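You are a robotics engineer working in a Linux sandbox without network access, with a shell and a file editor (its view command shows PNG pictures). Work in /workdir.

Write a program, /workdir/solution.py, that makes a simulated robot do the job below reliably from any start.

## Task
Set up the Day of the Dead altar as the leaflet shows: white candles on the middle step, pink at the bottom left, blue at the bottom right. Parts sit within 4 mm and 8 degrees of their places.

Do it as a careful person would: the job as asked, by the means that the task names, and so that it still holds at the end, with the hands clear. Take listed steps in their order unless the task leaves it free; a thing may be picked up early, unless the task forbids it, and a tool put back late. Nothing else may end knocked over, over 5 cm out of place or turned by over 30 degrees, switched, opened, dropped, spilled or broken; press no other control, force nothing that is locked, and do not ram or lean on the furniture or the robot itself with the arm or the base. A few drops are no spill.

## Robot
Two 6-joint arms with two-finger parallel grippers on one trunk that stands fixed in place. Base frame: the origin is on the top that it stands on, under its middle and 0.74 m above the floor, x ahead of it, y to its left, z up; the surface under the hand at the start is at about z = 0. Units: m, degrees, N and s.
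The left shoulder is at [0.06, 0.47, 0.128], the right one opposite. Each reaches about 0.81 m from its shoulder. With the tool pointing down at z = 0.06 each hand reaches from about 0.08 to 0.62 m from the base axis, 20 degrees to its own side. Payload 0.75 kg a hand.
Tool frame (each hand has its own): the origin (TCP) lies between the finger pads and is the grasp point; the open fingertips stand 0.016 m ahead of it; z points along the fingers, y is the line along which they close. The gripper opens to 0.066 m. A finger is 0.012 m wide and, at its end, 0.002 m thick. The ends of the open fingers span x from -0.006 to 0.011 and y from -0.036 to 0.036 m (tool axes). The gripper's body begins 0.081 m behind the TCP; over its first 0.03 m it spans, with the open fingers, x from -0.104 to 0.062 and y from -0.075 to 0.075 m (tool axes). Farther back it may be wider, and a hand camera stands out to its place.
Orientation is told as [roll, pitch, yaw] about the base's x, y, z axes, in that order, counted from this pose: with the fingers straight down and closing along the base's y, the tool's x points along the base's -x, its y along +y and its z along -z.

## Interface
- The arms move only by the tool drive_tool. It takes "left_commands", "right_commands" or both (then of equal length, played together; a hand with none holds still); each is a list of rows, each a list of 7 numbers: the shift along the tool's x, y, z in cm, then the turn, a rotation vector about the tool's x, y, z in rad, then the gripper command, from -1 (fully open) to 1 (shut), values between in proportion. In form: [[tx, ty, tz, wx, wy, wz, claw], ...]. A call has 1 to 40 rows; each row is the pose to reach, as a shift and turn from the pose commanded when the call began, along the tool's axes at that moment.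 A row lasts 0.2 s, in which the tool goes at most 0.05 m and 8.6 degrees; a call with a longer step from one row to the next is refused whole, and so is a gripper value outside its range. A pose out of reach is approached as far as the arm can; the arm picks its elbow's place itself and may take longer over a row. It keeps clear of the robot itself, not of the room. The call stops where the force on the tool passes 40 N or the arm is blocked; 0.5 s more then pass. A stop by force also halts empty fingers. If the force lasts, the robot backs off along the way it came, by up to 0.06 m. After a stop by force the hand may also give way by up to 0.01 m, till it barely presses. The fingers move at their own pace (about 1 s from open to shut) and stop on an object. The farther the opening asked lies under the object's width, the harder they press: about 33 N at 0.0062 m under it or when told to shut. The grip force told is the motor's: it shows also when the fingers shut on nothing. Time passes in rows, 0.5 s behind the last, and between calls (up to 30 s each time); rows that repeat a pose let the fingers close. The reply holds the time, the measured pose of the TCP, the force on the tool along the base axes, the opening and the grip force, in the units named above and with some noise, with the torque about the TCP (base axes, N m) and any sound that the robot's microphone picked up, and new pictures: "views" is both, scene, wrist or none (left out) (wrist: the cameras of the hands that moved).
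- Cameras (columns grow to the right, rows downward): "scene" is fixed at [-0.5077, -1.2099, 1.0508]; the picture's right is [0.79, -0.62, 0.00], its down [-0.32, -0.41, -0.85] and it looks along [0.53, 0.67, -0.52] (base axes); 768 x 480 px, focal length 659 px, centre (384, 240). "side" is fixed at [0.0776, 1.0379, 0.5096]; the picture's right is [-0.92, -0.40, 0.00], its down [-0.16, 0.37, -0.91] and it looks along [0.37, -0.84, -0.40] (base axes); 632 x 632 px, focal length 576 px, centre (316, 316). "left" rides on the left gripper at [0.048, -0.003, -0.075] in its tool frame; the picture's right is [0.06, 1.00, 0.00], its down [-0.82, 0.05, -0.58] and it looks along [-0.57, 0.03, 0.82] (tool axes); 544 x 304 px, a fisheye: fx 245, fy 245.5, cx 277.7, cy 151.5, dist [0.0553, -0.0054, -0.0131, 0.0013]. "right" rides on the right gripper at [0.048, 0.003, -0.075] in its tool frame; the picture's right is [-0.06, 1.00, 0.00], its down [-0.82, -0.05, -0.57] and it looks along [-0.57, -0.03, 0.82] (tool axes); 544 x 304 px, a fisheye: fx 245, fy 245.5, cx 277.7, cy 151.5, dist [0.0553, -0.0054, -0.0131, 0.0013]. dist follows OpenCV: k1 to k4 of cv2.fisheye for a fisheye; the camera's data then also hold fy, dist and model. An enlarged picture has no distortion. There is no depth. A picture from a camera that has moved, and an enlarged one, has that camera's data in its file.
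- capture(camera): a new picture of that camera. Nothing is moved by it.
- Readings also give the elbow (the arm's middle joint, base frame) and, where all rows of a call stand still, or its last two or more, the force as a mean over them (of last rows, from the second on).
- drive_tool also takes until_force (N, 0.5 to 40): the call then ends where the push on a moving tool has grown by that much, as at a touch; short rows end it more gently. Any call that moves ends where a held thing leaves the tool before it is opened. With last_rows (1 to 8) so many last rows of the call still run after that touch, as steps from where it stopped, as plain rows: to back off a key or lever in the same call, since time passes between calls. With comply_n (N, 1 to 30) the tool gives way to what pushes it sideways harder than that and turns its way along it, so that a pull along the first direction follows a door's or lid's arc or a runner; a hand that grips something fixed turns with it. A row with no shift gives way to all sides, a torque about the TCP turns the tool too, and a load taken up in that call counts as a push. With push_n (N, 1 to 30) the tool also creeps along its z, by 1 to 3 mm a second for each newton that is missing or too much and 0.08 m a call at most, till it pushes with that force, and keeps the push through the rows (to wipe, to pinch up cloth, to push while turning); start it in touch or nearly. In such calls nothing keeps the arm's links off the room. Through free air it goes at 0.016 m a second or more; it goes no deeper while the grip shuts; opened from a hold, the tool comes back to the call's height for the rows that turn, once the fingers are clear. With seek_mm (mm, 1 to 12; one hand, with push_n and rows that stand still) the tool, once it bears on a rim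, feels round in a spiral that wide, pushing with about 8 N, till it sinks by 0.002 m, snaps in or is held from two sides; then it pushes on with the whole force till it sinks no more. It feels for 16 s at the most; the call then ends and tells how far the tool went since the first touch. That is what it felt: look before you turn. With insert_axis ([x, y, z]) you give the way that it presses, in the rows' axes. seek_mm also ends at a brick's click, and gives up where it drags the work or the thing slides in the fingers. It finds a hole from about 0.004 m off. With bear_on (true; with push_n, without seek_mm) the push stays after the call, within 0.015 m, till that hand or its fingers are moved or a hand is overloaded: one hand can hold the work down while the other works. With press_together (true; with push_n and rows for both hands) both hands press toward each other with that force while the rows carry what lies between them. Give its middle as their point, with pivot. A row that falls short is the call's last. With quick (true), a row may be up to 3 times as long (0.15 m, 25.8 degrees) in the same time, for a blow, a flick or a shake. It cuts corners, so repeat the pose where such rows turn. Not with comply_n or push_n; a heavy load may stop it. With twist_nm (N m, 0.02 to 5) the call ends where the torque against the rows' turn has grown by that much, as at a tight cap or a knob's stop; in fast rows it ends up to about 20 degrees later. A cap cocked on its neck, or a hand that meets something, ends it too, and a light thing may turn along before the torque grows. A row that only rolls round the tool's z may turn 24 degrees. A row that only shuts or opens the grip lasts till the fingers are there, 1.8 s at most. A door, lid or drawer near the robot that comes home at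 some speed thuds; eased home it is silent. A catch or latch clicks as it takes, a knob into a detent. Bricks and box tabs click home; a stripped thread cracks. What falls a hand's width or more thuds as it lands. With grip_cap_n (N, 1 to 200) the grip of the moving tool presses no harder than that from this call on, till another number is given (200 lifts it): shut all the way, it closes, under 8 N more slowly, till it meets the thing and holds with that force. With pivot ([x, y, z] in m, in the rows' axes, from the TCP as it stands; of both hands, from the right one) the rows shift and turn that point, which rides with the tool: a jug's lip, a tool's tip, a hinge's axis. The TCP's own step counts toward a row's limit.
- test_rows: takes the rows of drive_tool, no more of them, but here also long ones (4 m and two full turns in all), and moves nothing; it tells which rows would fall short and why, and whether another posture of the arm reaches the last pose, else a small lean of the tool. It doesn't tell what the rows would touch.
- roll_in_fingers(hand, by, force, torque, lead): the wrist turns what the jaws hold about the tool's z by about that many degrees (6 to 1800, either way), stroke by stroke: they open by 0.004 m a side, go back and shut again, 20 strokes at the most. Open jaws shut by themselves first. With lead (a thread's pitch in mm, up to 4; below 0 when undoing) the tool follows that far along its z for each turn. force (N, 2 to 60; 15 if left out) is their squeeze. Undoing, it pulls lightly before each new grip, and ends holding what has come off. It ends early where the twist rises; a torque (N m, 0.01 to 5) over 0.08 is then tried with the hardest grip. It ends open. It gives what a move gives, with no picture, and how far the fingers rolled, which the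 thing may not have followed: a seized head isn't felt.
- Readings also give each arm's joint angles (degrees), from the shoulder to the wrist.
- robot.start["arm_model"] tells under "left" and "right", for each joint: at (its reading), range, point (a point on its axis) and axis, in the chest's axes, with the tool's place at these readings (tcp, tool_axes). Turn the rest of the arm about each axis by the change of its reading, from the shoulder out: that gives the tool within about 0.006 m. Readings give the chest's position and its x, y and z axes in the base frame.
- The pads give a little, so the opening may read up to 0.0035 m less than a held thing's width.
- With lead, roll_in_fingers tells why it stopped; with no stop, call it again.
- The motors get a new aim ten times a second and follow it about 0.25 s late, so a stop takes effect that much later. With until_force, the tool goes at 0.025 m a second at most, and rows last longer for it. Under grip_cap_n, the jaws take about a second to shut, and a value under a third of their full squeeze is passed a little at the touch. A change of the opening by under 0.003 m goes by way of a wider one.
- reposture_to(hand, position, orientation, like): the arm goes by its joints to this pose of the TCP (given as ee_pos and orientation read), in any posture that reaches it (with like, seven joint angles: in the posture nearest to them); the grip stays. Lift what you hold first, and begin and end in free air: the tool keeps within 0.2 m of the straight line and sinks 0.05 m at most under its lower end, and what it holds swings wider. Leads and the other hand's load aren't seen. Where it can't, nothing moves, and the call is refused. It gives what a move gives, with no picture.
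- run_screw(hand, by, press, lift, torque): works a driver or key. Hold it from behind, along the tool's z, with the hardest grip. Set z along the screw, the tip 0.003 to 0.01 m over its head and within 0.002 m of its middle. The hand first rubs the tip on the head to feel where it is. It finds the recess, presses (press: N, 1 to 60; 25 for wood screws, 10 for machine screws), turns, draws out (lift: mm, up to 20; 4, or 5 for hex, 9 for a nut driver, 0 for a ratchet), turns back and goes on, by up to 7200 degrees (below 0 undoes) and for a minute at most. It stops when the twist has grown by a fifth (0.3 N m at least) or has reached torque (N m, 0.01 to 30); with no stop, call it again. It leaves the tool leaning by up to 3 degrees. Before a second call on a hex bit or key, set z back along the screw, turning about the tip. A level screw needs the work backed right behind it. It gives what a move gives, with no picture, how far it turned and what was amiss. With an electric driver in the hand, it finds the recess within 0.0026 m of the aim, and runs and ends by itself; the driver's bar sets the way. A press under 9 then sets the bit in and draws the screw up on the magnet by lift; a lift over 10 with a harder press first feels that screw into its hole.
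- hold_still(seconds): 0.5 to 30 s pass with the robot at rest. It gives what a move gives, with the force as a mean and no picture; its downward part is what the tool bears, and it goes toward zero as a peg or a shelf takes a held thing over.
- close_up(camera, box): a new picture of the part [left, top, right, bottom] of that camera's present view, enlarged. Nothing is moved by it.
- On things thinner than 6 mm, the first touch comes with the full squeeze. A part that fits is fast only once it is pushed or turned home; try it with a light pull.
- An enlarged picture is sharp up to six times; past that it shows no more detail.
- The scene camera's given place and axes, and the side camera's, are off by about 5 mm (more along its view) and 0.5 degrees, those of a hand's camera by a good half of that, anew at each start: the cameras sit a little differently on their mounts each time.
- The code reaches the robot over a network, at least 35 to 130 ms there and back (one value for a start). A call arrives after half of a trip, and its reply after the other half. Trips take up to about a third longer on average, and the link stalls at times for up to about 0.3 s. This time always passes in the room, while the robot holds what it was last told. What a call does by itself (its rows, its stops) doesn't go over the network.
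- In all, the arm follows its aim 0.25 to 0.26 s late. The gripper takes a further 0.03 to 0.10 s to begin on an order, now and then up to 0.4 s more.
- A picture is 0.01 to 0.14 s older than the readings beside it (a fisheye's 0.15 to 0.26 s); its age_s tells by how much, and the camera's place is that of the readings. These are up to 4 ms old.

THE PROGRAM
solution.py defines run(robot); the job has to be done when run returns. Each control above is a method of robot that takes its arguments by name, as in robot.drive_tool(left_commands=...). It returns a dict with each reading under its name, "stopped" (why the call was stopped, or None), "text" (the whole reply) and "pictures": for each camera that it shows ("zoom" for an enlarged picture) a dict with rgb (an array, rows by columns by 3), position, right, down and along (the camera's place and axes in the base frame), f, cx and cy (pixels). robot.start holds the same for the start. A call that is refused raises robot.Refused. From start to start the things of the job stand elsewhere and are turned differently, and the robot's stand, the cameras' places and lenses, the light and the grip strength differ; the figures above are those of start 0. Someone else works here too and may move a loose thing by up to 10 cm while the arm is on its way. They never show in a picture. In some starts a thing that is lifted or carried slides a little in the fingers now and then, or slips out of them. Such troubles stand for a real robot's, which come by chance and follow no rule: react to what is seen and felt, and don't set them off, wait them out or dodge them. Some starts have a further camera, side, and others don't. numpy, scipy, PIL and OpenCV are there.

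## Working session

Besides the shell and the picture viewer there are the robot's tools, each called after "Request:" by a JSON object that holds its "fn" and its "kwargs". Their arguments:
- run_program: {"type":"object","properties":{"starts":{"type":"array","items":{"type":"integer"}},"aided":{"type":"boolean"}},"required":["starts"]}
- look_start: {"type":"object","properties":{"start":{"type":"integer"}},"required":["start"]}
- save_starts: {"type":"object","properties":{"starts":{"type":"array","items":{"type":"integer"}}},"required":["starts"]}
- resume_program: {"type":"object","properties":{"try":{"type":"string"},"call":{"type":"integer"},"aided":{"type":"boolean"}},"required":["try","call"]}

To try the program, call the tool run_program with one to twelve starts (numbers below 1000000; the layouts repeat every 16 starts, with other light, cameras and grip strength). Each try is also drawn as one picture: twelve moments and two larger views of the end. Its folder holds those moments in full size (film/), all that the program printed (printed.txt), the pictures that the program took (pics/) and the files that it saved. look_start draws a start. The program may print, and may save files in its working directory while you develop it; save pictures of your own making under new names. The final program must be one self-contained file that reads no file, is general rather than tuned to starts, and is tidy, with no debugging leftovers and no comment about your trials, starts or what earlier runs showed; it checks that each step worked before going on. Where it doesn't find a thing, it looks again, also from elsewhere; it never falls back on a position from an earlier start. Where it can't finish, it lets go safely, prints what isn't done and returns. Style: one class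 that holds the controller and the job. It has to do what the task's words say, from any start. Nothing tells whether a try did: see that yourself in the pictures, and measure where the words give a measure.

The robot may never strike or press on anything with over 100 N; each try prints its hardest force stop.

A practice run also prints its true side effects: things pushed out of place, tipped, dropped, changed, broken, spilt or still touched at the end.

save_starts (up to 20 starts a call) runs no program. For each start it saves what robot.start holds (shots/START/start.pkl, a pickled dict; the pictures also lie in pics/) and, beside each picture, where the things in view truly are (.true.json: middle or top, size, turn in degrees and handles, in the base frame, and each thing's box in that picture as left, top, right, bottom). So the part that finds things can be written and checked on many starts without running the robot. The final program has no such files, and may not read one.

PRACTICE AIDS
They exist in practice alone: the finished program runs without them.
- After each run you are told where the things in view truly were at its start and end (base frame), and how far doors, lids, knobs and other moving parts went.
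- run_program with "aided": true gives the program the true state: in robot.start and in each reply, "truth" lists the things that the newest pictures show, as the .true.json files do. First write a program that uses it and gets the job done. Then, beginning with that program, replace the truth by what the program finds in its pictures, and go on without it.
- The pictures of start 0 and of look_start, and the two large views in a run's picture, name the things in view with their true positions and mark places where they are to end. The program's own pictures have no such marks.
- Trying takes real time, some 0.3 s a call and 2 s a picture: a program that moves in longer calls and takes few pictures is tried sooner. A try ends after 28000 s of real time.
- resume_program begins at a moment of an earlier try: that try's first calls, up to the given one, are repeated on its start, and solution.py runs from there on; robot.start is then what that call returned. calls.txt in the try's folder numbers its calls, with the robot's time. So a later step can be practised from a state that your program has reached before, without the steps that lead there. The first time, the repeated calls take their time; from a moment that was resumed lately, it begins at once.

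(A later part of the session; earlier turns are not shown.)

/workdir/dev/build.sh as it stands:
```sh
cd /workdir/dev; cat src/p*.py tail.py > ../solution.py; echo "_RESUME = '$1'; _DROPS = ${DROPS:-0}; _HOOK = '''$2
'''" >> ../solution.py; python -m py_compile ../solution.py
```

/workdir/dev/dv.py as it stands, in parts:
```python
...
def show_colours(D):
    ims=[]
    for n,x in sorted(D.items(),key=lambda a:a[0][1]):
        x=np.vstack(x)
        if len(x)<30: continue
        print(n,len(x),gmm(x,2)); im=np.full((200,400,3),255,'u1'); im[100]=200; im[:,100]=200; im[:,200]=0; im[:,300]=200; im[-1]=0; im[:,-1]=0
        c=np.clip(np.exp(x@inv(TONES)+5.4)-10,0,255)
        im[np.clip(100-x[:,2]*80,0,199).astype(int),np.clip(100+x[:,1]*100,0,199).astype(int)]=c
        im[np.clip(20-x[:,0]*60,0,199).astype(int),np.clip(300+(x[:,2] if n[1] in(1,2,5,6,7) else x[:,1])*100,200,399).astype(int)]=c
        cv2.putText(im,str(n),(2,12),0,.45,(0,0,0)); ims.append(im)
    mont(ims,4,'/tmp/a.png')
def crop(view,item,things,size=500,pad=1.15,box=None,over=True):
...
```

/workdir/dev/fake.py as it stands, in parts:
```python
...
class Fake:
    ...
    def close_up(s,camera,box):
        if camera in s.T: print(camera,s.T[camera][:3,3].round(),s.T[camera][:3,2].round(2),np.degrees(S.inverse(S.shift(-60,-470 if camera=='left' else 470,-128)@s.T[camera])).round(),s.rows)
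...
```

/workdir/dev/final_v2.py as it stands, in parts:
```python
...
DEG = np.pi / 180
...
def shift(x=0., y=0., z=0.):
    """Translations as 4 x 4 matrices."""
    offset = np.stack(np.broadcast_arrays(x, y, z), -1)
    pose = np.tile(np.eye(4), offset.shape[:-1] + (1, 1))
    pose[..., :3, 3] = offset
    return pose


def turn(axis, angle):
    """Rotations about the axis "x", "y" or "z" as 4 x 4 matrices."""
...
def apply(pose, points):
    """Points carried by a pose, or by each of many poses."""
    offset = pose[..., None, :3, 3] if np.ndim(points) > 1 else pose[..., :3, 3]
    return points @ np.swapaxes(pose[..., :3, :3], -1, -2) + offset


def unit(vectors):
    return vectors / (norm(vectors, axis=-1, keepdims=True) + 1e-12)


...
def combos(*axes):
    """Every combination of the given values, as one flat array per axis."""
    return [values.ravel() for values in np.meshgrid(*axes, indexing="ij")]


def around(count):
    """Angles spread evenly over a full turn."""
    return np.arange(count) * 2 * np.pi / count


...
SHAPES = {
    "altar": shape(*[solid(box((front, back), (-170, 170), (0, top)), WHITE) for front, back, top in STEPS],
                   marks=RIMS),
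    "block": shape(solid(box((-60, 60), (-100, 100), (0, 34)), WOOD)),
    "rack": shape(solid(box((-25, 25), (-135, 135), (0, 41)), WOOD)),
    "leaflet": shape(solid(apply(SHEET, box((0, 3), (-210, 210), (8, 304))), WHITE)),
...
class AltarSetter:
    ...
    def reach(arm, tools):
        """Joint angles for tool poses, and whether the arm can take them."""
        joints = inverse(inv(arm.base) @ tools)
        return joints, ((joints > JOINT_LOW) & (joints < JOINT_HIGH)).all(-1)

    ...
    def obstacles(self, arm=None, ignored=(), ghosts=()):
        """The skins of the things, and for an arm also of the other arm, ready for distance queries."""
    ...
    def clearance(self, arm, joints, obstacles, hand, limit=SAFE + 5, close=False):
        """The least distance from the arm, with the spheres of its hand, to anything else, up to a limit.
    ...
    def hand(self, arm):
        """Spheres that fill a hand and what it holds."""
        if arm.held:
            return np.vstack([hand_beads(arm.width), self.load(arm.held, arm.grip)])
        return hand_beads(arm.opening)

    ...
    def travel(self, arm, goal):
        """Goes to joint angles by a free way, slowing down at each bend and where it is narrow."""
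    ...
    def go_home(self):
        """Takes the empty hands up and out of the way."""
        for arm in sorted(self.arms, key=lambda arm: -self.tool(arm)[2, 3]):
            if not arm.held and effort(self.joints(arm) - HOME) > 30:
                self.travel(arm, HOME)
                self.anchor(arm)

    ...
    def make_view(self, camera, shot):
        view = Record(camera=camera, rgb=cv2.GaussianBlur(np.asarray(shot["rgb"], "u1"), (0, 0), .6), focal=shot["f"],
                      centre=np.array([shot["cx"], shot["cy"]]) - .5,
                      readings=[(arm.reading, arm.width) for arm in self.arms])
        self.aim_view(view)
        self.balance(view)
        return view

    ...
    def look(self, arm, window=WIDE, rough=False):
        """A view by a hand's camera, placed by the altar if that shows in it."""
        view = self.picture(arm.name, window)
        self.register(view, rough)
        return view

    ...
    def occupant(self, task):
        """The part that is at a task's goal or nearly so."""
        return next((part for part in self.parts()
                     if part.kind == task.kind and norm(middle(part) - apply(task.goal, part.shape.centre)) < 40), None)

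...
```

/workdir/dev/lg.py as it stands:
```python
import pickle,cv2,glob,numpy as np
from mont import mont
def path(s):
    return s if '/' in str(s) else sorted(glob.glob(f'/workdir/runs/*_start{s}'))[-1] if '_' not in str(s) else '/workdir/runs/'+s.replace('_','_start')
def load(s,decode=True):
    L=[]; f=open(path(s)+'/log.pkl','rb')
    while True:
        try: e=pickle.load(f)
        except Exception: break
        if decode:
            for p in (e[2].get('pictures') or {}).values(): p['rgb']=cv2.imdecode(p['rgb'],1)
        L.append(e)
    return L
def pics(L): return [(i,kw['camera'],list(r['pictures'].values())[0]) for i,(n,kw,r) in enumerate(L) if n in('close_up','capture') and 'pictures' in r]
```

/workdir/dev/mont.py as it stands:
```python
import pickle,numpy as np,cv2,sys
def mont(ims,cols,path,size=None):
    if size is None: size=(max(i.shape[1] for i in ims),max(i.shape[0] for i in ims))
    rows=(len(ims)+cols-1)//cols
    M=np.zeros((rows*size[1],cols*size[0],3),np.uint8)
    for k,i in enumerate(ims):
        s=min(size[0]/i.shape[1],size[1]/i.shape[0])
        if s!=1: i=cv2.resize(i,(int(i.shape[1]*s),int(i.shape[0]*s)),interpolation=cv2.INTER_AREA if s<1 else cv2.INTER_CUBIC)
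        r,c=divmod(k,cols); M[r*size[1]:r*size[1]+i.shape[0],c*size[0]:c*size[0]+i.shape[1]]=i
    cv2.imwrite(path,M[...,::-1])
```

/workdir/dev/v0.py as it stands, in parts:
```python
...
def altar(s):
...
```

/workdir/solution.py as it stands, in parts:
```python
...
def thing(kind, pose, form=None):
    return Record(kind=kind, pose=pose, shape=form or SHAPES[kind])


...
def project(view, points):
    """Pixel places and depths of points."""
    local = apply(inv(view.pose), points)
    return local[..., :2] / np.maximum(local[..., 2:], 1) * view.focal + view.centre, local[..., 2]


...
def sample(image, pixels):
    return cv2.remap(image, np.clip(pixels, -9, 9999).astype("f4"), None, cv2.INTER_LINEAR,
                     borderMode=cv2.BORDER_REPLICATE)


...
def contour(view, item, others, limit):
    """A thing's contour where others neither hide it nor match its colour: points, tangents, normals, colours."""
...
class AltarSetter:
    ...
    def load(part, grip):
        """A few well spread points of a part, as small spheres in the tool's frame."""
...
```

```bash
cd /workdir/dev; sed -n '/    def look(/,/    def [a-km-z]/p' final_v2.py | head -40; cat > /tmp/hook.txt <<'EOF'
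T=A.tasks[-1]; c=apply(T.goal,SHAPES['tamal'].centre); out=[]
A.go_home()
for arm,eye in ((A.arms[0],c+(0,0,270)),(A.arms[1],c+(0,0,270)),(A.arms[0],c+(0,190,220))):
    az,dn,ro=combos(around(24),np.array([10,20,30])*DEG,np.array([0.]))
    z=unit(c-eye); x=np.array([1.,0,0]); B=shift(*eye); B[:3,:3]=np.c_[x,np.cross(z,x),z]
    cams=B@turn('z',az)@turn('x',-dn); J,ok=A.reach(arm,cams@inv(arm.mount)); J=J[ok]
    cl=A.clearance(arm,J,A.obstacles(arm),A.hand(arm))
    if not len(J) or cl.max()<20: print('no view'); continue
    A.travel(arm,J[(cl-np.abs(J[:,3:]).sum(1)).argmax()]); w=A.look(arm)
    L=A.cameras[arm.name].lens; p=apply(inv(w.pose),c); th=np.arctan2(norm(p[:2]),p[2]); u=unit(p[:2])*th*(1+.055*th**2)*L['f']+(L['cx'],L['cy'])
    r=A.robot.close_up(camera=arm.name,box=np.r_[u-62,u+62].clip(0).round().astype(int).tolist())
    v=A.make_view(arm.name,r['pictures']['zoom']); out.append((r['pictures']['zoom']['rgb'],v.focal,v.centre,w.pose))
    A.go_home()
_pickle.dump((out,A.altar.pose,T.goal,A.occupant(T).pose,A.occupant(T.base).pose),open('probe.pkl','wb'))
EOF
sh build.sh /workdir/runs/028_start104/state458.pkl "$(cat /tmp/hook.txt)"
```

```text
    def look(self, arm, window=WIDE, rough=False):
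        """A view by a hand's camera, placed by the altar if that shows in it."""
        view = self.picture(arm.name, window)
        self.register(view, rough)
        return view

    def look_from(self, arm, joints, window=WIDE):
        arm.opening = OPEN
        self.travel(arm, joints)
        return self.look(arm, window)

    # -------------------------------------------------------------- planning

    @staticmethod
    @cache
    def grasps(kind, play):
```

Request:
{"fn": "resume_program", "kwargs": {"try": "028_start104", "call": 458, "aided": true}}

```text
start 104: the program ran to its end; ended at 1252 s after 19 calls; force stops 0; side effects: none; picture: runs/037_start104/film.png
truly, at the start (base frame, m): wooden cross middle [0.325, -0.227, 0.084], turned -91.0 degrees; clay candlestick middle [0.206, 0.492, 0.022], turned -169.0 degrees; altar candle middle [0.251, -0.151, 0.052], turned -91.0 degrees; clay candlestick middle [-0.052, 0.313, 0.022], turned 155.0 degrees; altar candle middle [0.249, -0.251, 0.052], turned -91.0 degrees; clay candlestick middle [0.408, 0.177, 0.022], turned 48.0 degrees; altar candle middle [0.248, -0.301, 0.052], turned -91.0 degrees; clay candlestick middle [0.268, 0.62, 0.022], turned -179.0 degrees; altar candle middle [0.25, -0.201, 0.052], turned -91.0 degrees; bud vase middle [0.186, 0.6, 0.029], turned 141.0 degrees; paper marigold middle [0.448, -0.203, 0.014], turned -3.0 degrees; bud vase middle [0.134, 0.347, 0.029], turned 178.0 degrees; paper marigold middle [0.488, 0.037, 0.014], turned 86.0 degrees; cane arch middle [0.367, 0.498, 0.117], turned -90.0 degrees; vine ring middle [0.256, 0.411, 0.008], turned -107.0 degrees; gourd bowl middle [0.106, -0.259, 0.021], turned 68.0 degrees
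truly, at the end (base frame, m): wooden cross middle [0.31, 0.12, 0.136], turned 90.0 degrees; clay candlestick middle [0.13, 0.255, 0.049], turned 86.0 degrees; altar candle middle [0.225, 0.214, 0.127], turned -73.0 degrees; clay candlestick middle [0.129, -0.015, 0.049], turned -163.0 degrees; altar candle middle [0.225, 0.025, 0.127], turned -89.0 degrees; clay candlestick middle [0.225, 0.025, 0.081], turned -135.0 degrees; altar candle middle [0.13, 0.256, 0.095], turned -111.0 degrees; clay candlestick middle [0.224, 0.215, 0.081], turned 16.0 degrees; altar candle middle [0.129, -0.014, 0.095], turned -72.0 degrees; bud vase middle [0.303, 0.19, 0.12], turned -145.0 degrees; paper marigold middle [0.302, 0.19, 0.157], turned 65.0 degrees; bud vase middle [0.302, 0.051, 0.12], turned 78.0 degrees; paper marigold middle [0.302, 0.051, 0.157], turned 64.0 degrees; cane arch middle [0.34, 0.12, 0.169], turned -90.0 degrees; vine ring middle [0.227, 0.12, 0.067], turned 117.0 degrees; gourd bowl middle [0.227, 0.12, 0.088], turned -174.0 degrees
real 37 cpu 2
```

```bash
cd /workdir/dev; cp final_v2.py ../solution.py; cat > probe.py <<'EOF'
from dv import *
out,al,goal,tp,pp=pickle.load(open(lg.path(sys.argv[1])+'/probe.pkl','rb')); ims=[]; Z=5
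print('in-run',(inv(goal)@tp)[:3,3],(inv(al)@pp)[:3,3])
for rgb,f,c,pose in out:
    v=Record(rgb=rgb,focal=f,centre=c,pose=inv(al)@pose,robot=[]); eye=v.pose[:3,3]; print(eye,norm(eye-(50,0,49))/f)
    X,Y=np.meshgrid(np.arange(-12,112,1/Z),np.arange(56,-56,-1/Z))
    im=sample(rgb,project(v,np.dstack([X,Y,np.full(X.shape,49.)]))[0]); im=np.ascontiguousarray(np.clip(255*(im/255.)**.7,0,255).astype('u1'))
    def put(P,col):
        P=eye+(P-eye)*((49-eye[2])/(P[:,2:]-eye[2]))
        for x,y,_ in P: cv2.circle(im,(int(round((x+12)*Z)),int(round((56-y)*Z))),1,col,-1)
    y=np.arange(-60,60,3.)
    put(np.c_[0*y,y,0*y+30],(255,0,0)); put(np.c_[0*y+100,y,0*y+62],(255,0,0))
    for t,col in ((thing('tamal',inv(al)@goal),(0,255,255)),(thing('tamal',inv(al)@tp),(255,255,0)),(thing('plate',inv(al)@pp),(255,255,0))):
        put(apply(t.pose,contour(v,t,[],700)[0]),col)
    ims.append(im)
mont(ims,3,'/tmp/a.png')
EOF
python - 037_104 < probe.py
```

```text
in-run [ 2.27 -0.43  0.5 ] [51.06  0.01 26.55]
[ 49.69  -1.37 318.03] 0.2871193848022153
[ 48.9    0.16 319.2 ] 0.27009418774277444
[ 50.14 189.08 268.21] 0.28882397702175666
```

View /tmp/a.png

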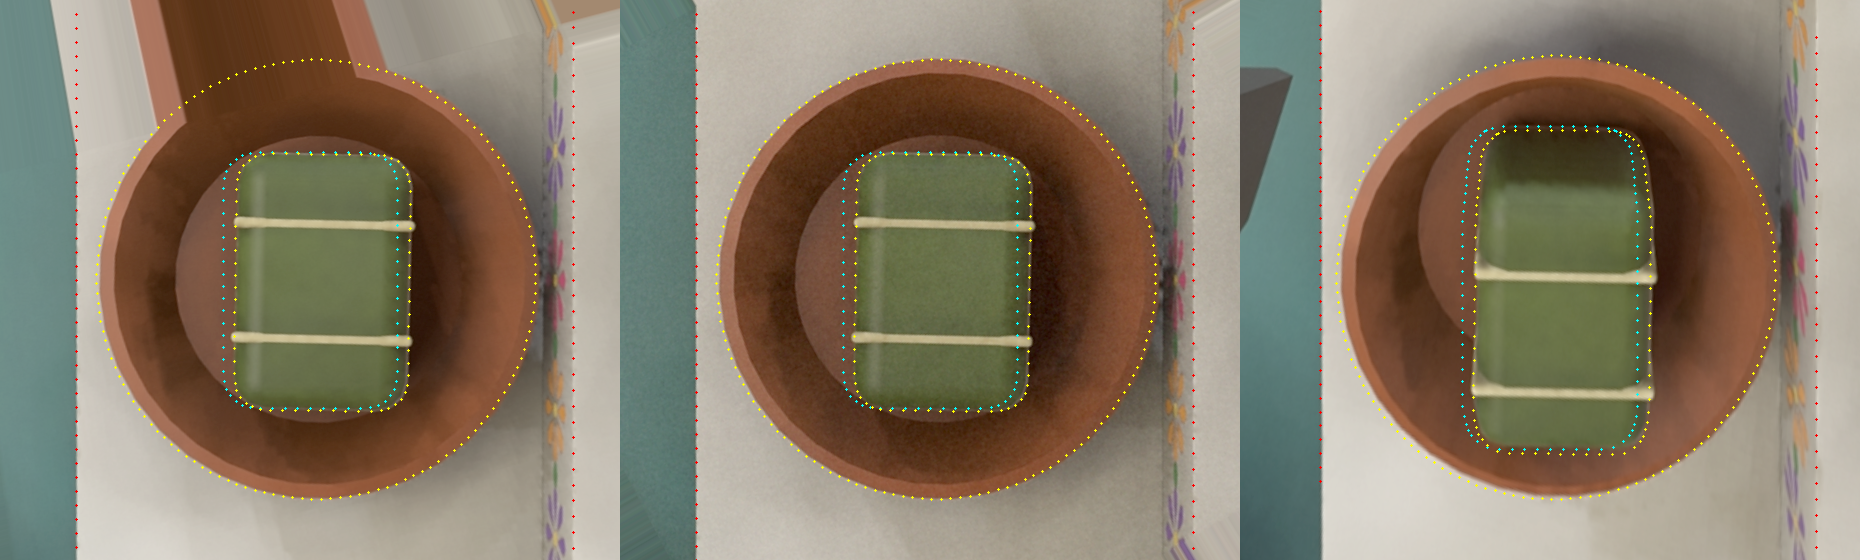

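```bash
cd /workdir; cmp solution.py dev/final_v2.py && cmp solution.py runs/034_start320/solution.py && echo same
```

```text
same
```

Request:
{"fn": "run_program", "kwargs": {"starts": [332,333,334,335,340,342,343,344,348,349,350,351], "aided": false}}

```text
start 332: the program ran to its end; ended at 1145 s after 447 calls; force stops 0; side effects: none; picture: runs/038_start332/film.png
truly, at the start (base frame, m): wooden cross middle [0.465, -0.287, 0.084], turned -92.0 degrees; clay candlestick middle [0.307, 0.251, 0.022], turned 31.0 degrees; altar candle middle [0.392, -0.209, 0.052], turned -92.0 degrees; clay candlestick middle [0.102, 0.18, 0.022], turned -102.0 degrees; altar candle middle [0.389, -0.309, 0.052], turned -92.0 degrees; clay candlestick middle [0.204, 0.054, 0.022], turned 174.0 degrees; altar candle middle [0.387, -0.359, 0.052], turned -92.0 degrees; clay candlestick middle [0.224, 0.326, 0.022], turned -29.0 degrees; altar candle middle [0.391, -0.259, 0.052], turned -92.0 degrees; bud vase middle [0.252, 0.405, 0.029], turned 98.0 degrees; paper marigold middle [0.586, -0.321, 0.014], turned -147.0 degrees; bud vase middle [0.435, 0.255, 0.029], turned 165.0 degrees; paper marigold middle [0.611, -0.192, 0.014], turned 107.0 degrees; cane arch middle [0.51, 0.367, 0.117], turned -92.0 degrees; vine ring middle [0.604, -0.037, 0.008], turned 145.0 degrees; gourd bowl middle [0.412, -0.526, 0.021], turned 124.0 degrees
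truly, at the end (base frame, m): wooden cross middle [0.46, 0.019, 0.136], turned 90.0 degrees; clay candlestick middle [0.282, 0.155, 0.049], turned 11.0 degrees; altar candle middle [0.374, 0.115, 0.127], turned 14.0 degrees; clay candlestick middle [0.375, -0.075, 0.081], turned -119.0 degrees; altar candle middle [0.375, -0.074, 0.127], turned -105.0 degrees; clay candlestick middle [0.374, 0.115, 0.081], turned 143.0 degrees; altar candle middle [0.282, 0.155, 0.095], turned -141.0 degrees; clay candlestick middle [0.28, -0.116, 0.049], turned -174.0 degrees; altar candle middle [0.28, -0.116, 0.095], turned -58.0 degrees; bud vase middle [0.452, 0.09, 0.12], turned -129.0 degrees; paper marigold middle [0.452, 0.091, 0.157], turned 111.0 degrees; bud vase middle [0.452, -0.051, 0.12], turned -135.0 degrees; paper marigold middle [0.453, -0.051, 0.157], turned 147.0 degrees; cane arch middle [0.49, 0.02, 0.169], turned -90.0 degrees; vine ring middle [0.375, 0.02, 0.067], turned 161.0 degrees; gourd bowl middle [0.375, 0.02, 0.088], turned -134.0 degrees
Setback: things have been moved
The altar is set up.

start 333: the program ran to its end; ended at 1455 s after 536 calls; force stops 0; side effects: none; picture: runs/038_start333/film.png
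truly, at the start (base frame, m): wooden cross middle [0.408, -0.155, 0.084], turned -78.0 degrees; clay candlestick middle [0.209, 0.077, 0.022], turned 18.0 degrees; altar candle middle [0.319, -0.098, 0.052], turned -78.0 degrees; clay candlestick middle [0.194, 0.334, 0.022], turned 38.0 degrees; altar candle middle [0.34, -0.196, 0.052], turned -78.0 degrees; clay candlestick middle [0.566, 0.143, 0.022], turned 45.0 degrees; altar candle middle [0.351, -0.244, 0.052], turned -78.0 degrees; clay candlestick middle [0.399, 0.355, 0.022], turned 152.0 degrees; altar candle middle [0.329, -0.147, 0.052], turned -78.0 degrees; bud vase middle [0.182, 0.559, 0.029], turned 18.0 degrees; paper marigold middle [0.513, -0.167, 0.014], turned -4.0 degrees; bud vase middle [0.333, 0.479, 0.029], turned -40.0 degrees; paper marigold middle [0.618, -0.063, 0.014], turned -112.0 degrees; cane arch middle [0.526, 0.47, 0.117], turned -90.0 degrees; vine ring middle [0.232, 0.424, 0.008], turned 86.0 degrees; gourd bowl middle [0.119, -0.038, 0.021], turned -85.0 degrees
truly, at the end (base frame, m): wooden cross middle [0.46, 0.12, 0.136], turned 90.0 degrees; clay candlestick middle [0.281, 0.256, 0.049], turned -6.0 degrees; altar candle middle [0.375, 0.215, 0.127], turned -59.0 degrees; clay candlestick middle [0.28, -0.015, 0.049], turned -82.0 degrees; altar candle middle [0.376, 0.025, 0.127], turned -104.0 degrees; clay candlestick middle [0.375, 0.025, 0.081], turned -160.0 degrees; altar candle middle [0.281, 0.256, 0.095], turned -132.0 degrees; clay candlestick middle [0.375, 0.215, 0.081], turned 92.0 degrees; altar candle middle [0.28, -0.014, 0.095], turned -61.0 degrees; bud vase middle [0.452, 0.19, 0.12], turned -180.0 degrees; paper marigold middle [0.45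, 0.19, 0.157], turned 47.0 degrees; bud vase middle [0.453, 0.05, 0.12], turned 93.0 degrees; paper marigold middle [0.453, 0.05, 0.157], turned 129.0 degrees; cane arch middle [0.49, 0.12, 0.169], turned -90.0 degrees; vine ring middle [0.375, 0.121, 0.067], turned 13.0 degrees; gourd bowl middle [0.374, 0.122, 0.088], turned -69.0 degrees
Setback: the fingers missed the plate
Setback: things have been moved
Setback: things have been moved
The altar is set up.

start 334: the program ran to its end; ended at 1149 s after 458 calls; force stops 0; side effects: none; picture: runs/038_start334/film.png
truly, at the start (base frame, m): wooden cross middle [0.439, -0.284, 0.084], turned -81.0 degrees; clay candlestick middle [0.311, 0.514, 0.022], turned 106.0 degrees; altar candle middle [0.354, -0.221, 0.052], turned -81.0 degrees; clay candlestick middle [0.073, 0.265, 0.022], turned -140.0 degrees; altar candle middle [0.369, -0.32, 0.052], turned -81.0 degrees; clay candlestick middle [0.257, 0.314, 0.022], turned 115.0 degrees; altar candle middle [0.377, -0.369, 0.052], turned -81.0 degrees; clay candlestick middle [0.134, 0.17, 0.022], turned 86.0 degrees; altar candle middle [0.362, -0.271, 0.052], turned -81.0 degrees; bud vase middle [0.238, 0.409, 0.029], turned 51.0 degrees; paper marigold middle [0.041, -0.129, 0.014], turned 84.0 degrees; bud vase middle [0.143, 0.236, 0.029], turned -2.0 degrees; paper marigold middle [0.57, -0.142, 0.014], turned 171.0 degrees; cane arch middle [0.471, 0.39, 0.117], turned -88.0 degrees; vine ring middle [0.547, -0.025, 0.008], turned 102.0 degrees; gourd bowl middle [0.243, -0.398, 0.021], turned -107.0 degrees
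truly, at the end (base frame, m): wooden cross middle [0.41, 0.02, 0.136], turned -90.0 degrees; clay candlestick middle [0.325, 0.115, 0.081], turned 9.0 degrees; altar candle middle [0.325, 0.115, 0.127], turned 25.0 degrees; clay candlestick middle [0.23, -0.115, 0.049], turned 101.0 degrees; altar candle middle [0.326, -0.075, 0.127], turned -102.0 degrees; clay candlestick middle [0.326, -0.076, 0.081], turned 13.0 degrees; altar candle middle [0.23, 0.154, 0.095], turned -63.0 degrees; clay candlestick middle [0.23, 0.154, 0.049], turned 49.0 degrees; altar candle middle [0.231, -0.115, 0.095], turned -56.0 degrees; bud vase middle [0.403, 0.089, 0.12], turned -176.0 degrees; paper marigold middle [0.403, 0.09, 0.157], turned 110.0 degrees; bud vase middle [0.403, -0.051, 0.12], turned -60.0 degrees; paper marigold middle [0.402, -0.051, 0.157], turned 149.0 degrees; cane arch middle [0.44, 0.019, 0.169], turned -90.0 degrees; vine ring middle [0.325, 0.02, 0.067], turned -1.0 degrees; gourd bowl middle [0.325, 0.02, 0.088], turned 27.0 degrees
Setback: things have been moved
Setback: the fingers missed the candlestick
The altar is set up.

start 335: the program ran to its end; ended at 1184 s after 468 calls; force stops 0; side effects: none; picture: runs/038_start335/film.png
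truly, at the start (base frame, m): wooden cross middle [0.526, -0.232, 0.084], turned -87.0 degrees; clay candlestick middle [0.409, 0.416, 0.022], turned 25.0 degrees; altar candle middle [0.447, -0.161, 0.052], turned -87.0 degrees; clay candlestick middle [0.438, 0.569, 0.022], turned 87.0 degrees; altar candle middle [0.453, -0.261, 0.052], turned -87.0 degrees; clay candlestick middle [0.611, 0.077, 0.022], turned 91.0 degrees; altar candle middle [0.456, -0.311, 0.052], turned -87.0 degrees; clay candlestick middle [0.32, 0.337, 0.022], turned -67.0 degrees; altar candle middle [0.45, -0.211, 0.052], turned -87.0 degrees; bud vase middle [0.45, 0.497, 0.029], turned 16.0 degrees; paper marigold middle [0.314, -0.142, 0.013], turned 115.0 degrees; bud vase middle [0.175, 0.343, 0.029], turned -67.0 degrees; paper marigold middle [0.114, -0.091, 0.014], turned 70.0 degrees; cane arch middle [0.515, 0.405, 0.117], turned -90.0 degrees; vine ring middle [0.411, 0.302, 0.008], turned -69.0 degrees; gourd bowl middle [0.227, -0.357, 0.021], turned 9.0 degrees
truly, at the end (base frame, m): wooden cross middle [0.46, 0.07, 0.136], turned -90.0 degrees; clay candlestick middle [0.28, -0.066, 0.049], turned -20.0 degrees; altar candle middle [0.375, 0.165, 0.127], turned -16.0 degrees; clay candlestick middle [0.375, 0.164, 0.081], turned -3.0 degrees; altar candle middle [0.375, -0.025, 0.127], turned -109.0 degrees; clay candlestick middle [0.375, -0.025, 0.081], turned -62.0 degrees; altar candle middle [0.28, 0.205, 0.095], turned 30.0 degrees; clay candlestick middle [0.281, 0.204, 0.049], turned -84.0 degrees; altar candle middle [0.28, -0.065, 0.095], turned -57.0 degrees; bud vase middle [0.452, -0.001, 0.12], turned -27.0 degrees; paper marigold middle [0.451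, -0.001, 0.157], turned 92.0 degrees; bud vase middle [0.451, 0.139, 0.12], turned -173.0 degrees; paper marigold middle [0.452, 0.138, 0.157], turned 97.0 degrees; cane arch middle [0.49, 0.07, 0.169], turned -90.0 degrees; vine ring middle [0.375, 0.069, 0.067], turned 97.0 degrees; gourd bowl middle [0.375, 0.069, 0.088], turned 145.0 degrees
Setback: things have been moved
The altar is set up.

start 340: the program ran to its end; ended at 1218 s after 476 calls; force stops 0; side effects: none; picture: runs/038_start340/film.png
truly, at the start (base frame, m): wooden cross middle [0.495, -0.205, 0.084], turned -90.0 degrees; clay candlestick middle [0.205, 0.113, 0.022], turned 23.0 degrees; altar candle middle [0.42, -0.129, 0.052], turned -90.0 degrees; clay candlestick middle [0.323, 0.311, 0.022], turned 143.0 degrees; altar candle middle [0.42, -0.23, 0.052], turned -90.0 degrees; clay candlestick middle [0.401, 0.477, 0.022], turned -180.0 degrees; altar candle middle [0.42, -0.28, 0.052], turned -90.0 degrees; clay candlestick middle [0.423, 0.613, 0.022], turned -80.0 degrees; altar candle middle [0.42, -0.18, 0.052], turned -90.0 degrees; bud vase middle [0.292, 0.506, 0.029], turned 89.0 degrees; paper marigold middle [0.446, -0.094, 0.032], turned -150.0 degrees; bud vase middle [0.189, 0.266, 0.029], turned -115.0 degrees; paper marigold middle [0.489, -0.397, 0.014], turned 54.0 degrees; cane arch middle [0.516, 0.443, 0.117], turned -94.0 degrees; vine ring middle [0.326, 0.605, 0.008], turned -36.0 degrees; gourd bowl middle [0.311, -0.339, 0.021], turned -114.0 degrees
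truly, at the end (base frame, m): wooden cross middle [0.46, 0.12, 0.136], turned 90.0 degrees; clay candlestick middle [0.281, 0.255, 0.049], turned 5.0 degrees; altar candle middle [0.376, 0.214, 0.127], turned -104.0 degrees; clay candlestick middle [0.28, -0.015, 0.049], turned 157.0 degrees; altar candle middle [0.376, 0.025, 0.127], turned -103.0 degrees; clay candlestick middle [0.376, 0.025, 0.081], turned 151.0 degrees; altar candle middle [0.281, 0.255, 0.095], turned -134.0 degrees; clay candlestick middle [0.376, 0.214, 0.081], turned -170.0 degrees; altar candle middle [0.28, -0.015, 0.095], turned -73.0 degrees; bud vase middle [0.452, 0.19, 0.12], turned -166.0 degrees; paper marigold middle [0.454, 0.05, 0.157], turned -34.0 degrees; bud vase middle [0.452, 0.05, 0.12], turned -129.0 degrees; paper marigold middle [0.452, 0.19, 0.157], turned 144.0 degrees; cane arch middle [0.49, 0.12, 0.169], turned -90.0 degrees; vine ring middle [0.374, 0.121, 0.067], turned 12.0 degrees; gourd bowl middle [0.375, 0.121, 0.088], turned -7.0 degrees
Setback: the fingers missed the tamal
The altar is set up.

start 342: the program ran to its end; ended at 1296 s after 499 calls; force stops 0; side effects: none; picture: runs/038_start342/film.png
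truly, at the start (base frame, m): wooden cross middle [0.445, -0.205, 0.084], turned -90.0 degrees; clay candlestick middle [0.272, 0.311, 0.022], turned -108.0 degrees; altar candle middle [0.37, -0.13, 0.052], turned -90.0 degrees; clay candlestick middle [0.061, 0.229, 0.022], turned 111.0 degrees; altar candle middle [0.37, -0.23, 0.052], turned -90.0 degrees; clay candlestick middle [0.493, 0.129, 0.022], turned -88.0 degrees; altar candle middle [0.37, -0.28, 0.052], turned -90.0 degrees; clay candlestick middle [0.268, 0.415, 0.022], turned -34.0 degrees; altar candle middle [0.37, -0.18, 0.052], turned -90.0 degrees; bud vase middle [0.276, 0.489, 0.029], turned -106.0 degrees; paper marigold middle [0.577, 0.039, 0.013], turned 144.0 degrees; bud vase middle [0.349, 0.352, 0.029], turned -18.0 degrees; paper marigold middle [0.632, -0.229, 0.014], turned 61.0 degrees; cane arch middle [0.45, 0.466, 0.117], turned -91.0 degrees; vine ring middle [0.511, 0.206, 0.008], turned -88.0 degrees; gourd bowl middle [0.197, -0.238, 0.021], turned 176.0 degrees
truly, at the end (base frame, m): wooden cross middle [0.41, 0.12, 0.136], turned 90.0 degrees; clay candlestick middle [0.326, 0.024, 0.081], turned -61.0 degrees; altar candle middle [0.326, 0.215, 0.127], turned -108.0 degrees; clay candlestick middle [0.231, 0.255, 0.049], turned 157.0 degrees; altar candle middle [0.326, 0.024, 0.127], turned -109.0 degrees; clay candlestick middle [0.326, 0.215, 0.081], turned -48.0 degrees; altar candle middle [0.231, 0.256, 0.095], turned -140.0 degrees; clay candlestick middle [0.23, -0.015, 0.049], turned -96.0 degrees; altar candle middle [0.231, -0.014, 0.095], turned -53.0 degrees; bud vase middle [0.402, 0.19, 0.12], turned -1.0 degrees; paper marigold middle [0.403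, 0.189, 0.157], turned 120.0 degrees; bud vase middle [0.402, 0.05, 0.12], turned 86.0 degrees; paper marigold middle [0.404, 0.05, 0.157], turned 6.0 degrees; cane arch middle [0.44, 0.12, 0.169], turned -90.0 degrees; vine ring middle [0.325, 0.121, 0.067], turned 77.0 degrees; gourd bowl middle [0.325, 0.121, 0.088], turned -106.0 degrees
Setback: things have been moved
The altar is set up.

start 343: the program ran to its end; ended at 1152 s after 467 calls; force stops 0; side effects: none; picture: runs/038_start343/film.png
truly, at the start (base frame, m): wooden cross middle [0.552, -0.365, 0.084], turned -86.0 degrees; clay candlestick middle [0.146, 0.252, 0.022], turned 54.0 degrees; altar candle middle [0.472, -0.295, 0.052], turned -86.0 degrees; clay candlestick middle [0.148, 0.35, 0.022], turned -149.0 degrees; altar candle middle [0.479, -0.395, 0.052], turned -86.0 degrees; clay candlestick middle [0.276, 0.181, 0.022], turned 69.0 degrees; altar candle middle [0.482, -0.445, 0.052], turned -86.0 degrees; clay candlestick middle [0.406, 0.473, 0.022], turned -127.0 degrees; altar candle middle [0.476, -0.345, 0.052], turned -86.0 degrees; bud vase middle [0.062, 0.244, 0.029], turned 23.0 degrees; paper marigold middle [0.562, -0.196, 0.014], turned 176.0 degrees; bud vase middle [0.389, 0.191, 0.029], turned 52.0 degrees; paper marigold middle [0.364, -0.379, 0.014], turned 149.0 degrees; cane arch middle [0.523, 0.322, 0.117], turned -97.0 degrees; vine ring middle [0.641, -0.077, 0.008], turned 155.0 degrees; gourd bowl middle [0.251, -0.347, 0.021], turned -50.0 degrees
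truly, at the end (base frame, m): wooden cross middle [0.46, -0.03, 0.136], turned -89.0 degrees; clay candlestick middle [0.279, 0.105, 0.049], turned 26.0 degrees; altar candle middle [0.374, 0.065, 0.127], turned -3.0 degrees; clay candlestick middle [0.281, -0.166, 0.049], turned -1.0 degrees; altar candle middle [0.376, -0.125, 0.127], turned -103.0 degrees; clay candlestick middle [0.374, 0.064, 0.081], turned 52.0 degrees; altar candle middle [0.279, 0.105, 0.095], turned 20.0 degrees; clay candlestick middle [0.376, -0.125, 0.081], turned 116.0 degrees; altar candle middle [0.282, -0.165, 0.095], turned -44.0 degrees; bud vase middle [0.453, 0.04, 0.12], turned -98.0 degrees; paper marigold middle [0.451, -0.101, 0.157], turned 114.0 degrees; bud vase middle [0.451, -0.1, 0.12], turned 156.0 degrees; paper marigold middle [0.453, 0.04, 0.157], turned 94.0 degrees; cane arch middle [0.49, -0.03, 0.169], turned -90.0 degrees; vine ring middle [0.376, -0.029, 0.067], turned 118.0 degrees; gourd bowl middle [0.376, -0.029, 0.088], turned 51.0 degrees
Setback: things have been moved
Setback: the marigold has turned in the fingers
The altar is set up.

start 344: the program ran to its end; ended at 1359 s after 522 calls; force stops 0; side effects: none; picture: runs/038_start344/film.png
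truly, at the start (base frame, m): wooden cross middle [0.325, -0.227, 0.084], turned -91.0 degrees; clay candlestick middle [0.206, 0.492, 0.022], turned -169.0 degrees; altar candle middle [0.251, -0.151, 0.052], turned -91.0 degrees; clay candlestick middle [-0.052, 0.313, 0.022], turned 155.0 degrees; altar candle middle [0.249, -0.251, 0.052], turned -91.0 degrees; clay candlestick middle [0.408, 0.177, 0.022], turned 48.0 degrees; altar candle middle [0.248, -0.301, 0.052], turned -91.0 degrees; clay candlestick middle [0.268, 0.62, 0.022], turned -179.0 degrees; altar candle middle [0.25, -0.201, 0.052], turned -91.0 degrees; bud vase middle [0.186, 0.6, 0.029], turned 141.0 degrees; paper marigold middle [0.448, -0.203, 0.014], turned -3.0 degrees; bud vase middle [0.134, 0.347, 0.029], turned 178.0 degrees; paper marigold middle [0.488, 0.037, 0.014], turned 86.0 degrees; cane arch middle [0.367, 0.498, 0.117], turned -90.0 degrees; vine ring middle [0.256, 0.411, 0.008], turned -107.0 degrees; gourd bowl middle [0.106, -0.259, 0.021], turned 68.0 degrees
truly, at the end (base frame, m): wooden cross middle [0.31, 0.12, 0.136], turned 90.0 degrees; clay candlestick middle [0.226, 0.024, 0.081], turned 10.0 degrees; altar candle middle [0.225, 0.216, 0.127], turned -72.0 degrees; clay candlestick middle [0.13, -0.015, 0.049], turned -169.0 degrees; altar candle middle [0.226, 0.025, 0.127], turned -76.0 degrees; clay candlestick middle [0.131, 0.256, 0.049], turned -74.0 degrees; altar candle middle [0.131, 0.256, 0.095], turned -122.0 degrees; clay candlestick middle [0.225, 0.217, 0.081], turned 16.0 degrees; altar candle middle [0.13, -0.014, 0.095], turned -72.0 degrees; bud vase middle [0.303, 0.189, 0.12], turned -146.0 degrees; paper marigold middle [0.303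, 0.188, 0.157], turned 63.0 degrees; bud vase middle [0.303, 0.049, 0.12], turned 96.0 degrees; paper marigold middle [0.302, 0.05, 0.157], turned 71.0 degrees; cane arch middle [0.34, 0.12, 0.169], turned -90.0 degrees; vine ring middle [0.224, 0.121, 0.067], turned 178.0 degrees; gourd bowl middle [0.224, 0.121, 0.088], turned -126.0 degrees
Setback: the left arm stopped: the vase slipped out
Setback: things have been moved
Setback: the fingers missed the bowl
The altar is set up.

start 348: the program ran to its end; ended at 1358 s after 488 calls; force stops 0; side effects: none; picture: runs/038_start348/film.png
truly, at the start (base frame, m): wooden cross middle [0.465, -0.287, 0.084], turned -92.0 degrees; clay candlestick middle [0.307, 0.251, 0.022], turned 31.0 degrees; altar candle middle [0.392, -0.209, 0.052], turned -92.0 degrees; clay candlestick middle [0.102, 0.18, 0.022], turned -102.0 degrees; altar candle middle [0.389, -0.309, 0.052], turned -92.0 degrees; clay candlestick middle [0.204, 0.054, 0.022], turned 174.0 degrees; altar candle middle [0.387, -0.359, 0.052], turned -92.0 degrees; clay candlestick middle [0.224, 0.326, 0.022], turned -29.0 degrees; altar candle middle [0.391, -0.259, 0.052], turned -92.0 degrees; bud vase middle [0.252, 0.405, 0.029], turned 98.0 degrees; paper marigold middle [0.586, -0.321, 0.014], turned -147.0 degrees; bud vase middle [0.435, 0.255, 0.029], turned 165.0 degrees; paper marigold middle [0.611, -0.192, 0.014], turned 107.0 degrees; cane arch middle [0.51, 0.367, 0.117], turned -92.0 degrees; vine ring middle [0.604, -0.037, 0.008], turned 145.0 degrees; gourd bowl middle [0.412, -0.526, 0.021], turned 124.0 degrees
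truly, at the end (base frame, m): wooden cross middle [0.46, 0.02, 0.136], turned 89.0 degrees; clay candlestick middle [0.281, 0.155, 0.049], turned 17.0 degrees; altar candle middle [0.374, 0.114, 0.127], turned 11.0 degrees; clay candlestick middle [0.376, -0.075, 0.081], turned -119.0 degrees; altar candle middle [0.376, -0.075, 0.127], turned -116.0 degrees; clay candlestick middle [0.374, 0.114, 0.081], turned 145.0 degrees; altar candle middle [0.281, 0.155, 0.095], turned 32.0 degrees; clay candlestick middle [0.28, -0.115, 0.049], turned 45.0 degrees; altar candle middle [0.28, -0.115, 0.095], turned -63.0 degrees; bud vase middle [0.452, 0.089, 0.12], turned -125.0 degrees; paper marigold middle [0.452, 0.09, 0.157], turned 109.0 degrees; bud vase middle [0.453, -0.051, 0.12], turned -137.0 degrees; paper marigold middle [0.453, -0.051, 0.157], turned 122.0 degrees; cane arch middle [0.49, 0.019, 0.169], turned -90.0 degrees; vine ring middle [0.665, 0.021, 0.008], turned 146.0 degrees; gourd bowl middle [0.412, -0.526, 0.021], turned 124.0 degrees
Setback: the fingers missed the ring
Setback: things have been moved
Setback: the ring is out of reach
Setback: the ring is out of reach
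Setback: the ring is out of reach
Setback: the ring is out of reach
Setback: the ring is out of reach
Setback: the ring is out of reach
Not done: ring, bowl

start 349: the program ran to its end; ended at 1321 s after 511 calls; force stops 0; side effects: none; picture: runs/038_start349/film.png
truly, at the start (base frame, m): wooden cross middle [0.408, -0.155, 0.084], turned -78.0 degrees; clay candlestick middle [0.209, 0.077, 0.022], turned 18.0 degrees; altar candle middle [0.319, -0.098, 0.052], turned -78.0 degrees; clay candlestick middle [0.194, 0.334, 0.022], turned 38.0 degrees; altar candle middle [0.34, -0.196, 0.052], turned -78.0 degrees; clay candlestick middle [0.566, 0.143, 0.022], turned 45.0 degrees; altar candle middle [0.351, -0.245, 0.052], turned -78.0 degrees; clay candlestick middle [0.399, 0.355, 0.022], turned 152.0 degrees; altar candle middle [0.329, -0.147, 0.052], turned -78.0 degrees; bud vase middle [0.182, 0.559, 0.029], turned 18.0 degrees; paper marigold middle [0.513, -0.167, 0.014], turned -4.0 degrees; bud vase middle [0.334, 0.479, 0.029], turned -40.0 degrees; paper marigold middle [0.618, -0.063, 0.014], turned -112.0 degrees; cane arch middle [0.526, 0.47, 0.117], turned -90.0 degrees; vine ring middle [0.232, 0.424, 0.008], turned 86.0 degrees; gourd bowl middle [0.119, -0.038, 0.021], turned -85.0 degrees
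truly, at the end (base frame, m): wooden cross middle [0.46, 0.12, 0.136], turned 90.0 degrees; clay candlestick middle [0.377, 0.024, 0.081], turned 5.0 degrees; altar candle middle [0.376, 0.214, 0.127], turned -59.0 degrees; clay candlestick middle [0.28, 0.255, 0.049], turned 40.0 degrees; altar candle middle [0.376, 0.025, 0.127], turned -107.0 degrees; clay candlestick middle [0.279, -0.016, 0.049], turned 52.0 degrees; altar candle middle [0.28, 0.255, 0.095], turned -135.0 degrees; clay candlestick middle [0.376, 0.214, 0.081], turned 92.0 degrees; altar candle middle [0.279, -0.015, 0.095], turned -63.0 degrees; bud vase middle [0.453, 0.189, 0.12], turned 110.0 degrees; paper marigold middle [0.452, 0.189, 0.157], turned 59.0 degrees; bud vase middle [0.453, 0.05, 0.12], turned 94.0 degrees; paper marigold middle [0.452, 0.05, 0.157], turned 129.0 degrees; cane arch middle [0.49, 0.12, 0.169], turned -90.0 degrees; vine ring middle [0.374, 0.121, 0.067], turned -4.0 degrees; gourd bowl middle [0.374, 0.122, 0.088], turned -71.0 degrees
Setback: things have been moved
Setback: the candlestick is not as it seemed
The altar is set up.

start 350: the program ran to its end; ended at 1157 s after 453 calls; force stops 0; side effects: none; picture: runs/038_start350/film.png
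truly, at the start (base frame, m): wooden cross middle [0.439, -0.284, 0.084], turned -81.0 degrees; clay candlestick middle [0.311, 0.514, 0.022], turned 106.0 degrees; altar candle middle [0.354, -0.221, 0.052], turned -81.0 degrees; clay candlestick middle [0.073, 0.265, 0.022], turned -140.0 degrees; altar candle middle [0.369, -0.32, 0.052], turned -81.0 degrees; clay candlestick middle [0.257, 0.314, 0.022], turned 115.0 degrees; altar candle middle [0.377, -0.369, 0.052], turned -81.0 degrees; clay candlestick middle [0.134, 0.17, 0.022], turned 86.0 degrees; altar candle middle [0.362, -0.271, 0.052], turned -81.0 degrees; bud vase middle [0.238, 0.409, 0.029], turned 51.0 degrees; paper marigold middle [0.041, -0.129, 0.014], turned 84.0 degrees; bud vase middle [0.143, 0.236, 0.029], turned -2.0 degrees; paper marigold middle [0.57, -0.142, 0.014], turned 171.0 degrees; cane arch middle [0.471, 0.39, 0.117], turned -88.0 degrees; vine ring middle [0.547, -0.025, 0.008], turned 102.0 degrees; gourd bowl middle [0.243, -0.398, 0.021], turned -107.0 degrees
truly, at the end (base frame, m): wooden cross middle [0.41, 0.02, 0.136], turned -89.0 degrees; clay candlestick middle [0.325, -0.075, 0.081], turned 139.0 degrees; altar candle middle [0.326, 0.114, 0.127], turned 25.0 degrees; clay candlestick middle [0.23, -0.116, 0.049], turned 101.0 degrees; altar candle middle [0.325, -0.075, 0.127], turned -136.0 degrees; clay candlestick middle [0.229, 0.156, 0.049], turned 102.0 degrees; altar candle middle [0.229, 0.156, 0.095], turned 17.0 degrees; clay candlestick middle [0.326, 0.114, 0.081], turned 87.0 degrees; altar candle middle [0.23, -0.115, 0.095], turned -102.0 degrees; bud vase middle [0.402, 0.09, 0.12], turned -176.0 degrees; paper marigold middle [0.402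, 0.089, 0.157], turned 105.0 degrees; bud vase middle [0.402, -0.049, 0.12], turned -61.0 degrees; paper marigold middle [0.402, -0.05, 0.157], turned 151.0 degrees; cane arch middle [0.44, 0.02, 0.169], turned -90.0 degrees; vine ring middle [0.324, 0.019, 0.067], turned 33.0 degrees; gourd bowl middle [0.325, 0.02, 0.088], turned 37.0 degrees
Setback: things have been moved
Setback: things have been moved
The altar is set up.

start 351: the program ran to its end; ended at 1178 s after 476 calls; force stops 0; side effects: none; picture: runs/038_start351/film.png
truly, at the start (base frame, m): wooden cross middle [0.526, -0.232, 0.084], turned -87.0 degrees; clay candlestick middle [0.409, 0.416, 0.022], turned 25.0 degrees; altar candle middle [0.447, -0.161, 0.052], turned -87.0 degrees; clay candlestick middle [0.438, 0.569, 0.022], turned 87.0 degrees; altar candle middle [0.453, -0.261, 0.052], turned -87.0 degrees; clay candlestick middle [0.611, 0.077, 0.022], turned 91.0 degrees; altar candle middle [0.456, -0.311, 0.052], turned -87.0 degrees; clay candlestick middle [0.32, 0.337, 0.022], turned -67.0 degrees; altar candle middle [0.45, -0.211, 0.052], turned -87.0 degrees; bud vase middle [0.45, 0.497, 0.029], turned 16.0 degrees; paper marigold middle [0.314, -0.142, 0.013], turned 115.0 degrees; bud vase middle [0.175, 0.343, 0.029], turned -67.0 degrees; paper marigold middle [0.114, -0.091, 0.014], turned 70.0 degrees; cane arch middle [0.515, 0.405, 0.117], turned -90.0 degrees; vine ring middle [0.411, 0.302, 0.008], turned -69.0 degrees; gourd bowl middle [0.227, -0.357, 0.021], turned 9.0 degrees
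truly, at the end (base frame, m): wooden cross middle [0.46, 0.07, 0.136], turned 90.0 degrees; clay candlestick middle [0.28, -0.066, 0.049], turned -16.0 degrees; altar candle middle [0.376, 0.164, 0.127], turned -18.0 degrees; clay candlestick middle [0.375, -0.025, 0.081], turned 85.0 degrees; altar candle middle [0.374, -0.025, 0.127], turned -109.0 degrees; clay candlestick middle [0.376, 0.164, 0.081], turned 8.0 degrees; altar candle middle [0.279, 0.205, 0.095], turned -123.0 degrees; clay candlestick middle [0.279, 0.205, 0.049], turned -84.0 degrees; altar candle middle [0.28, -0.065, 0.095], turned -54.0 degrees; bud vase middle [0.452, 0.0, 0.12], turned 83.0 degrees; paper marigold middle [0.453, 0.0, 0.157], turned 83.0 degrees; bud vase middle [0.452, 0.14, 0.12], turned -173.0 degrees; paper marigold middle [0.452, 0.139, 0.157], turned 100.0 degrees; cane arch middle [0.49, 0.07, 0.169], turned -90.0 degrees; vine ring middle [0.376, 0.071, 0.067], turned 98.0 degrees; gourd bowl middle [0.376, 0.071, 0.088], turned 145.0 degrees
Setback: things have been moved
Setback: things have been moved
The altar is set up.
```

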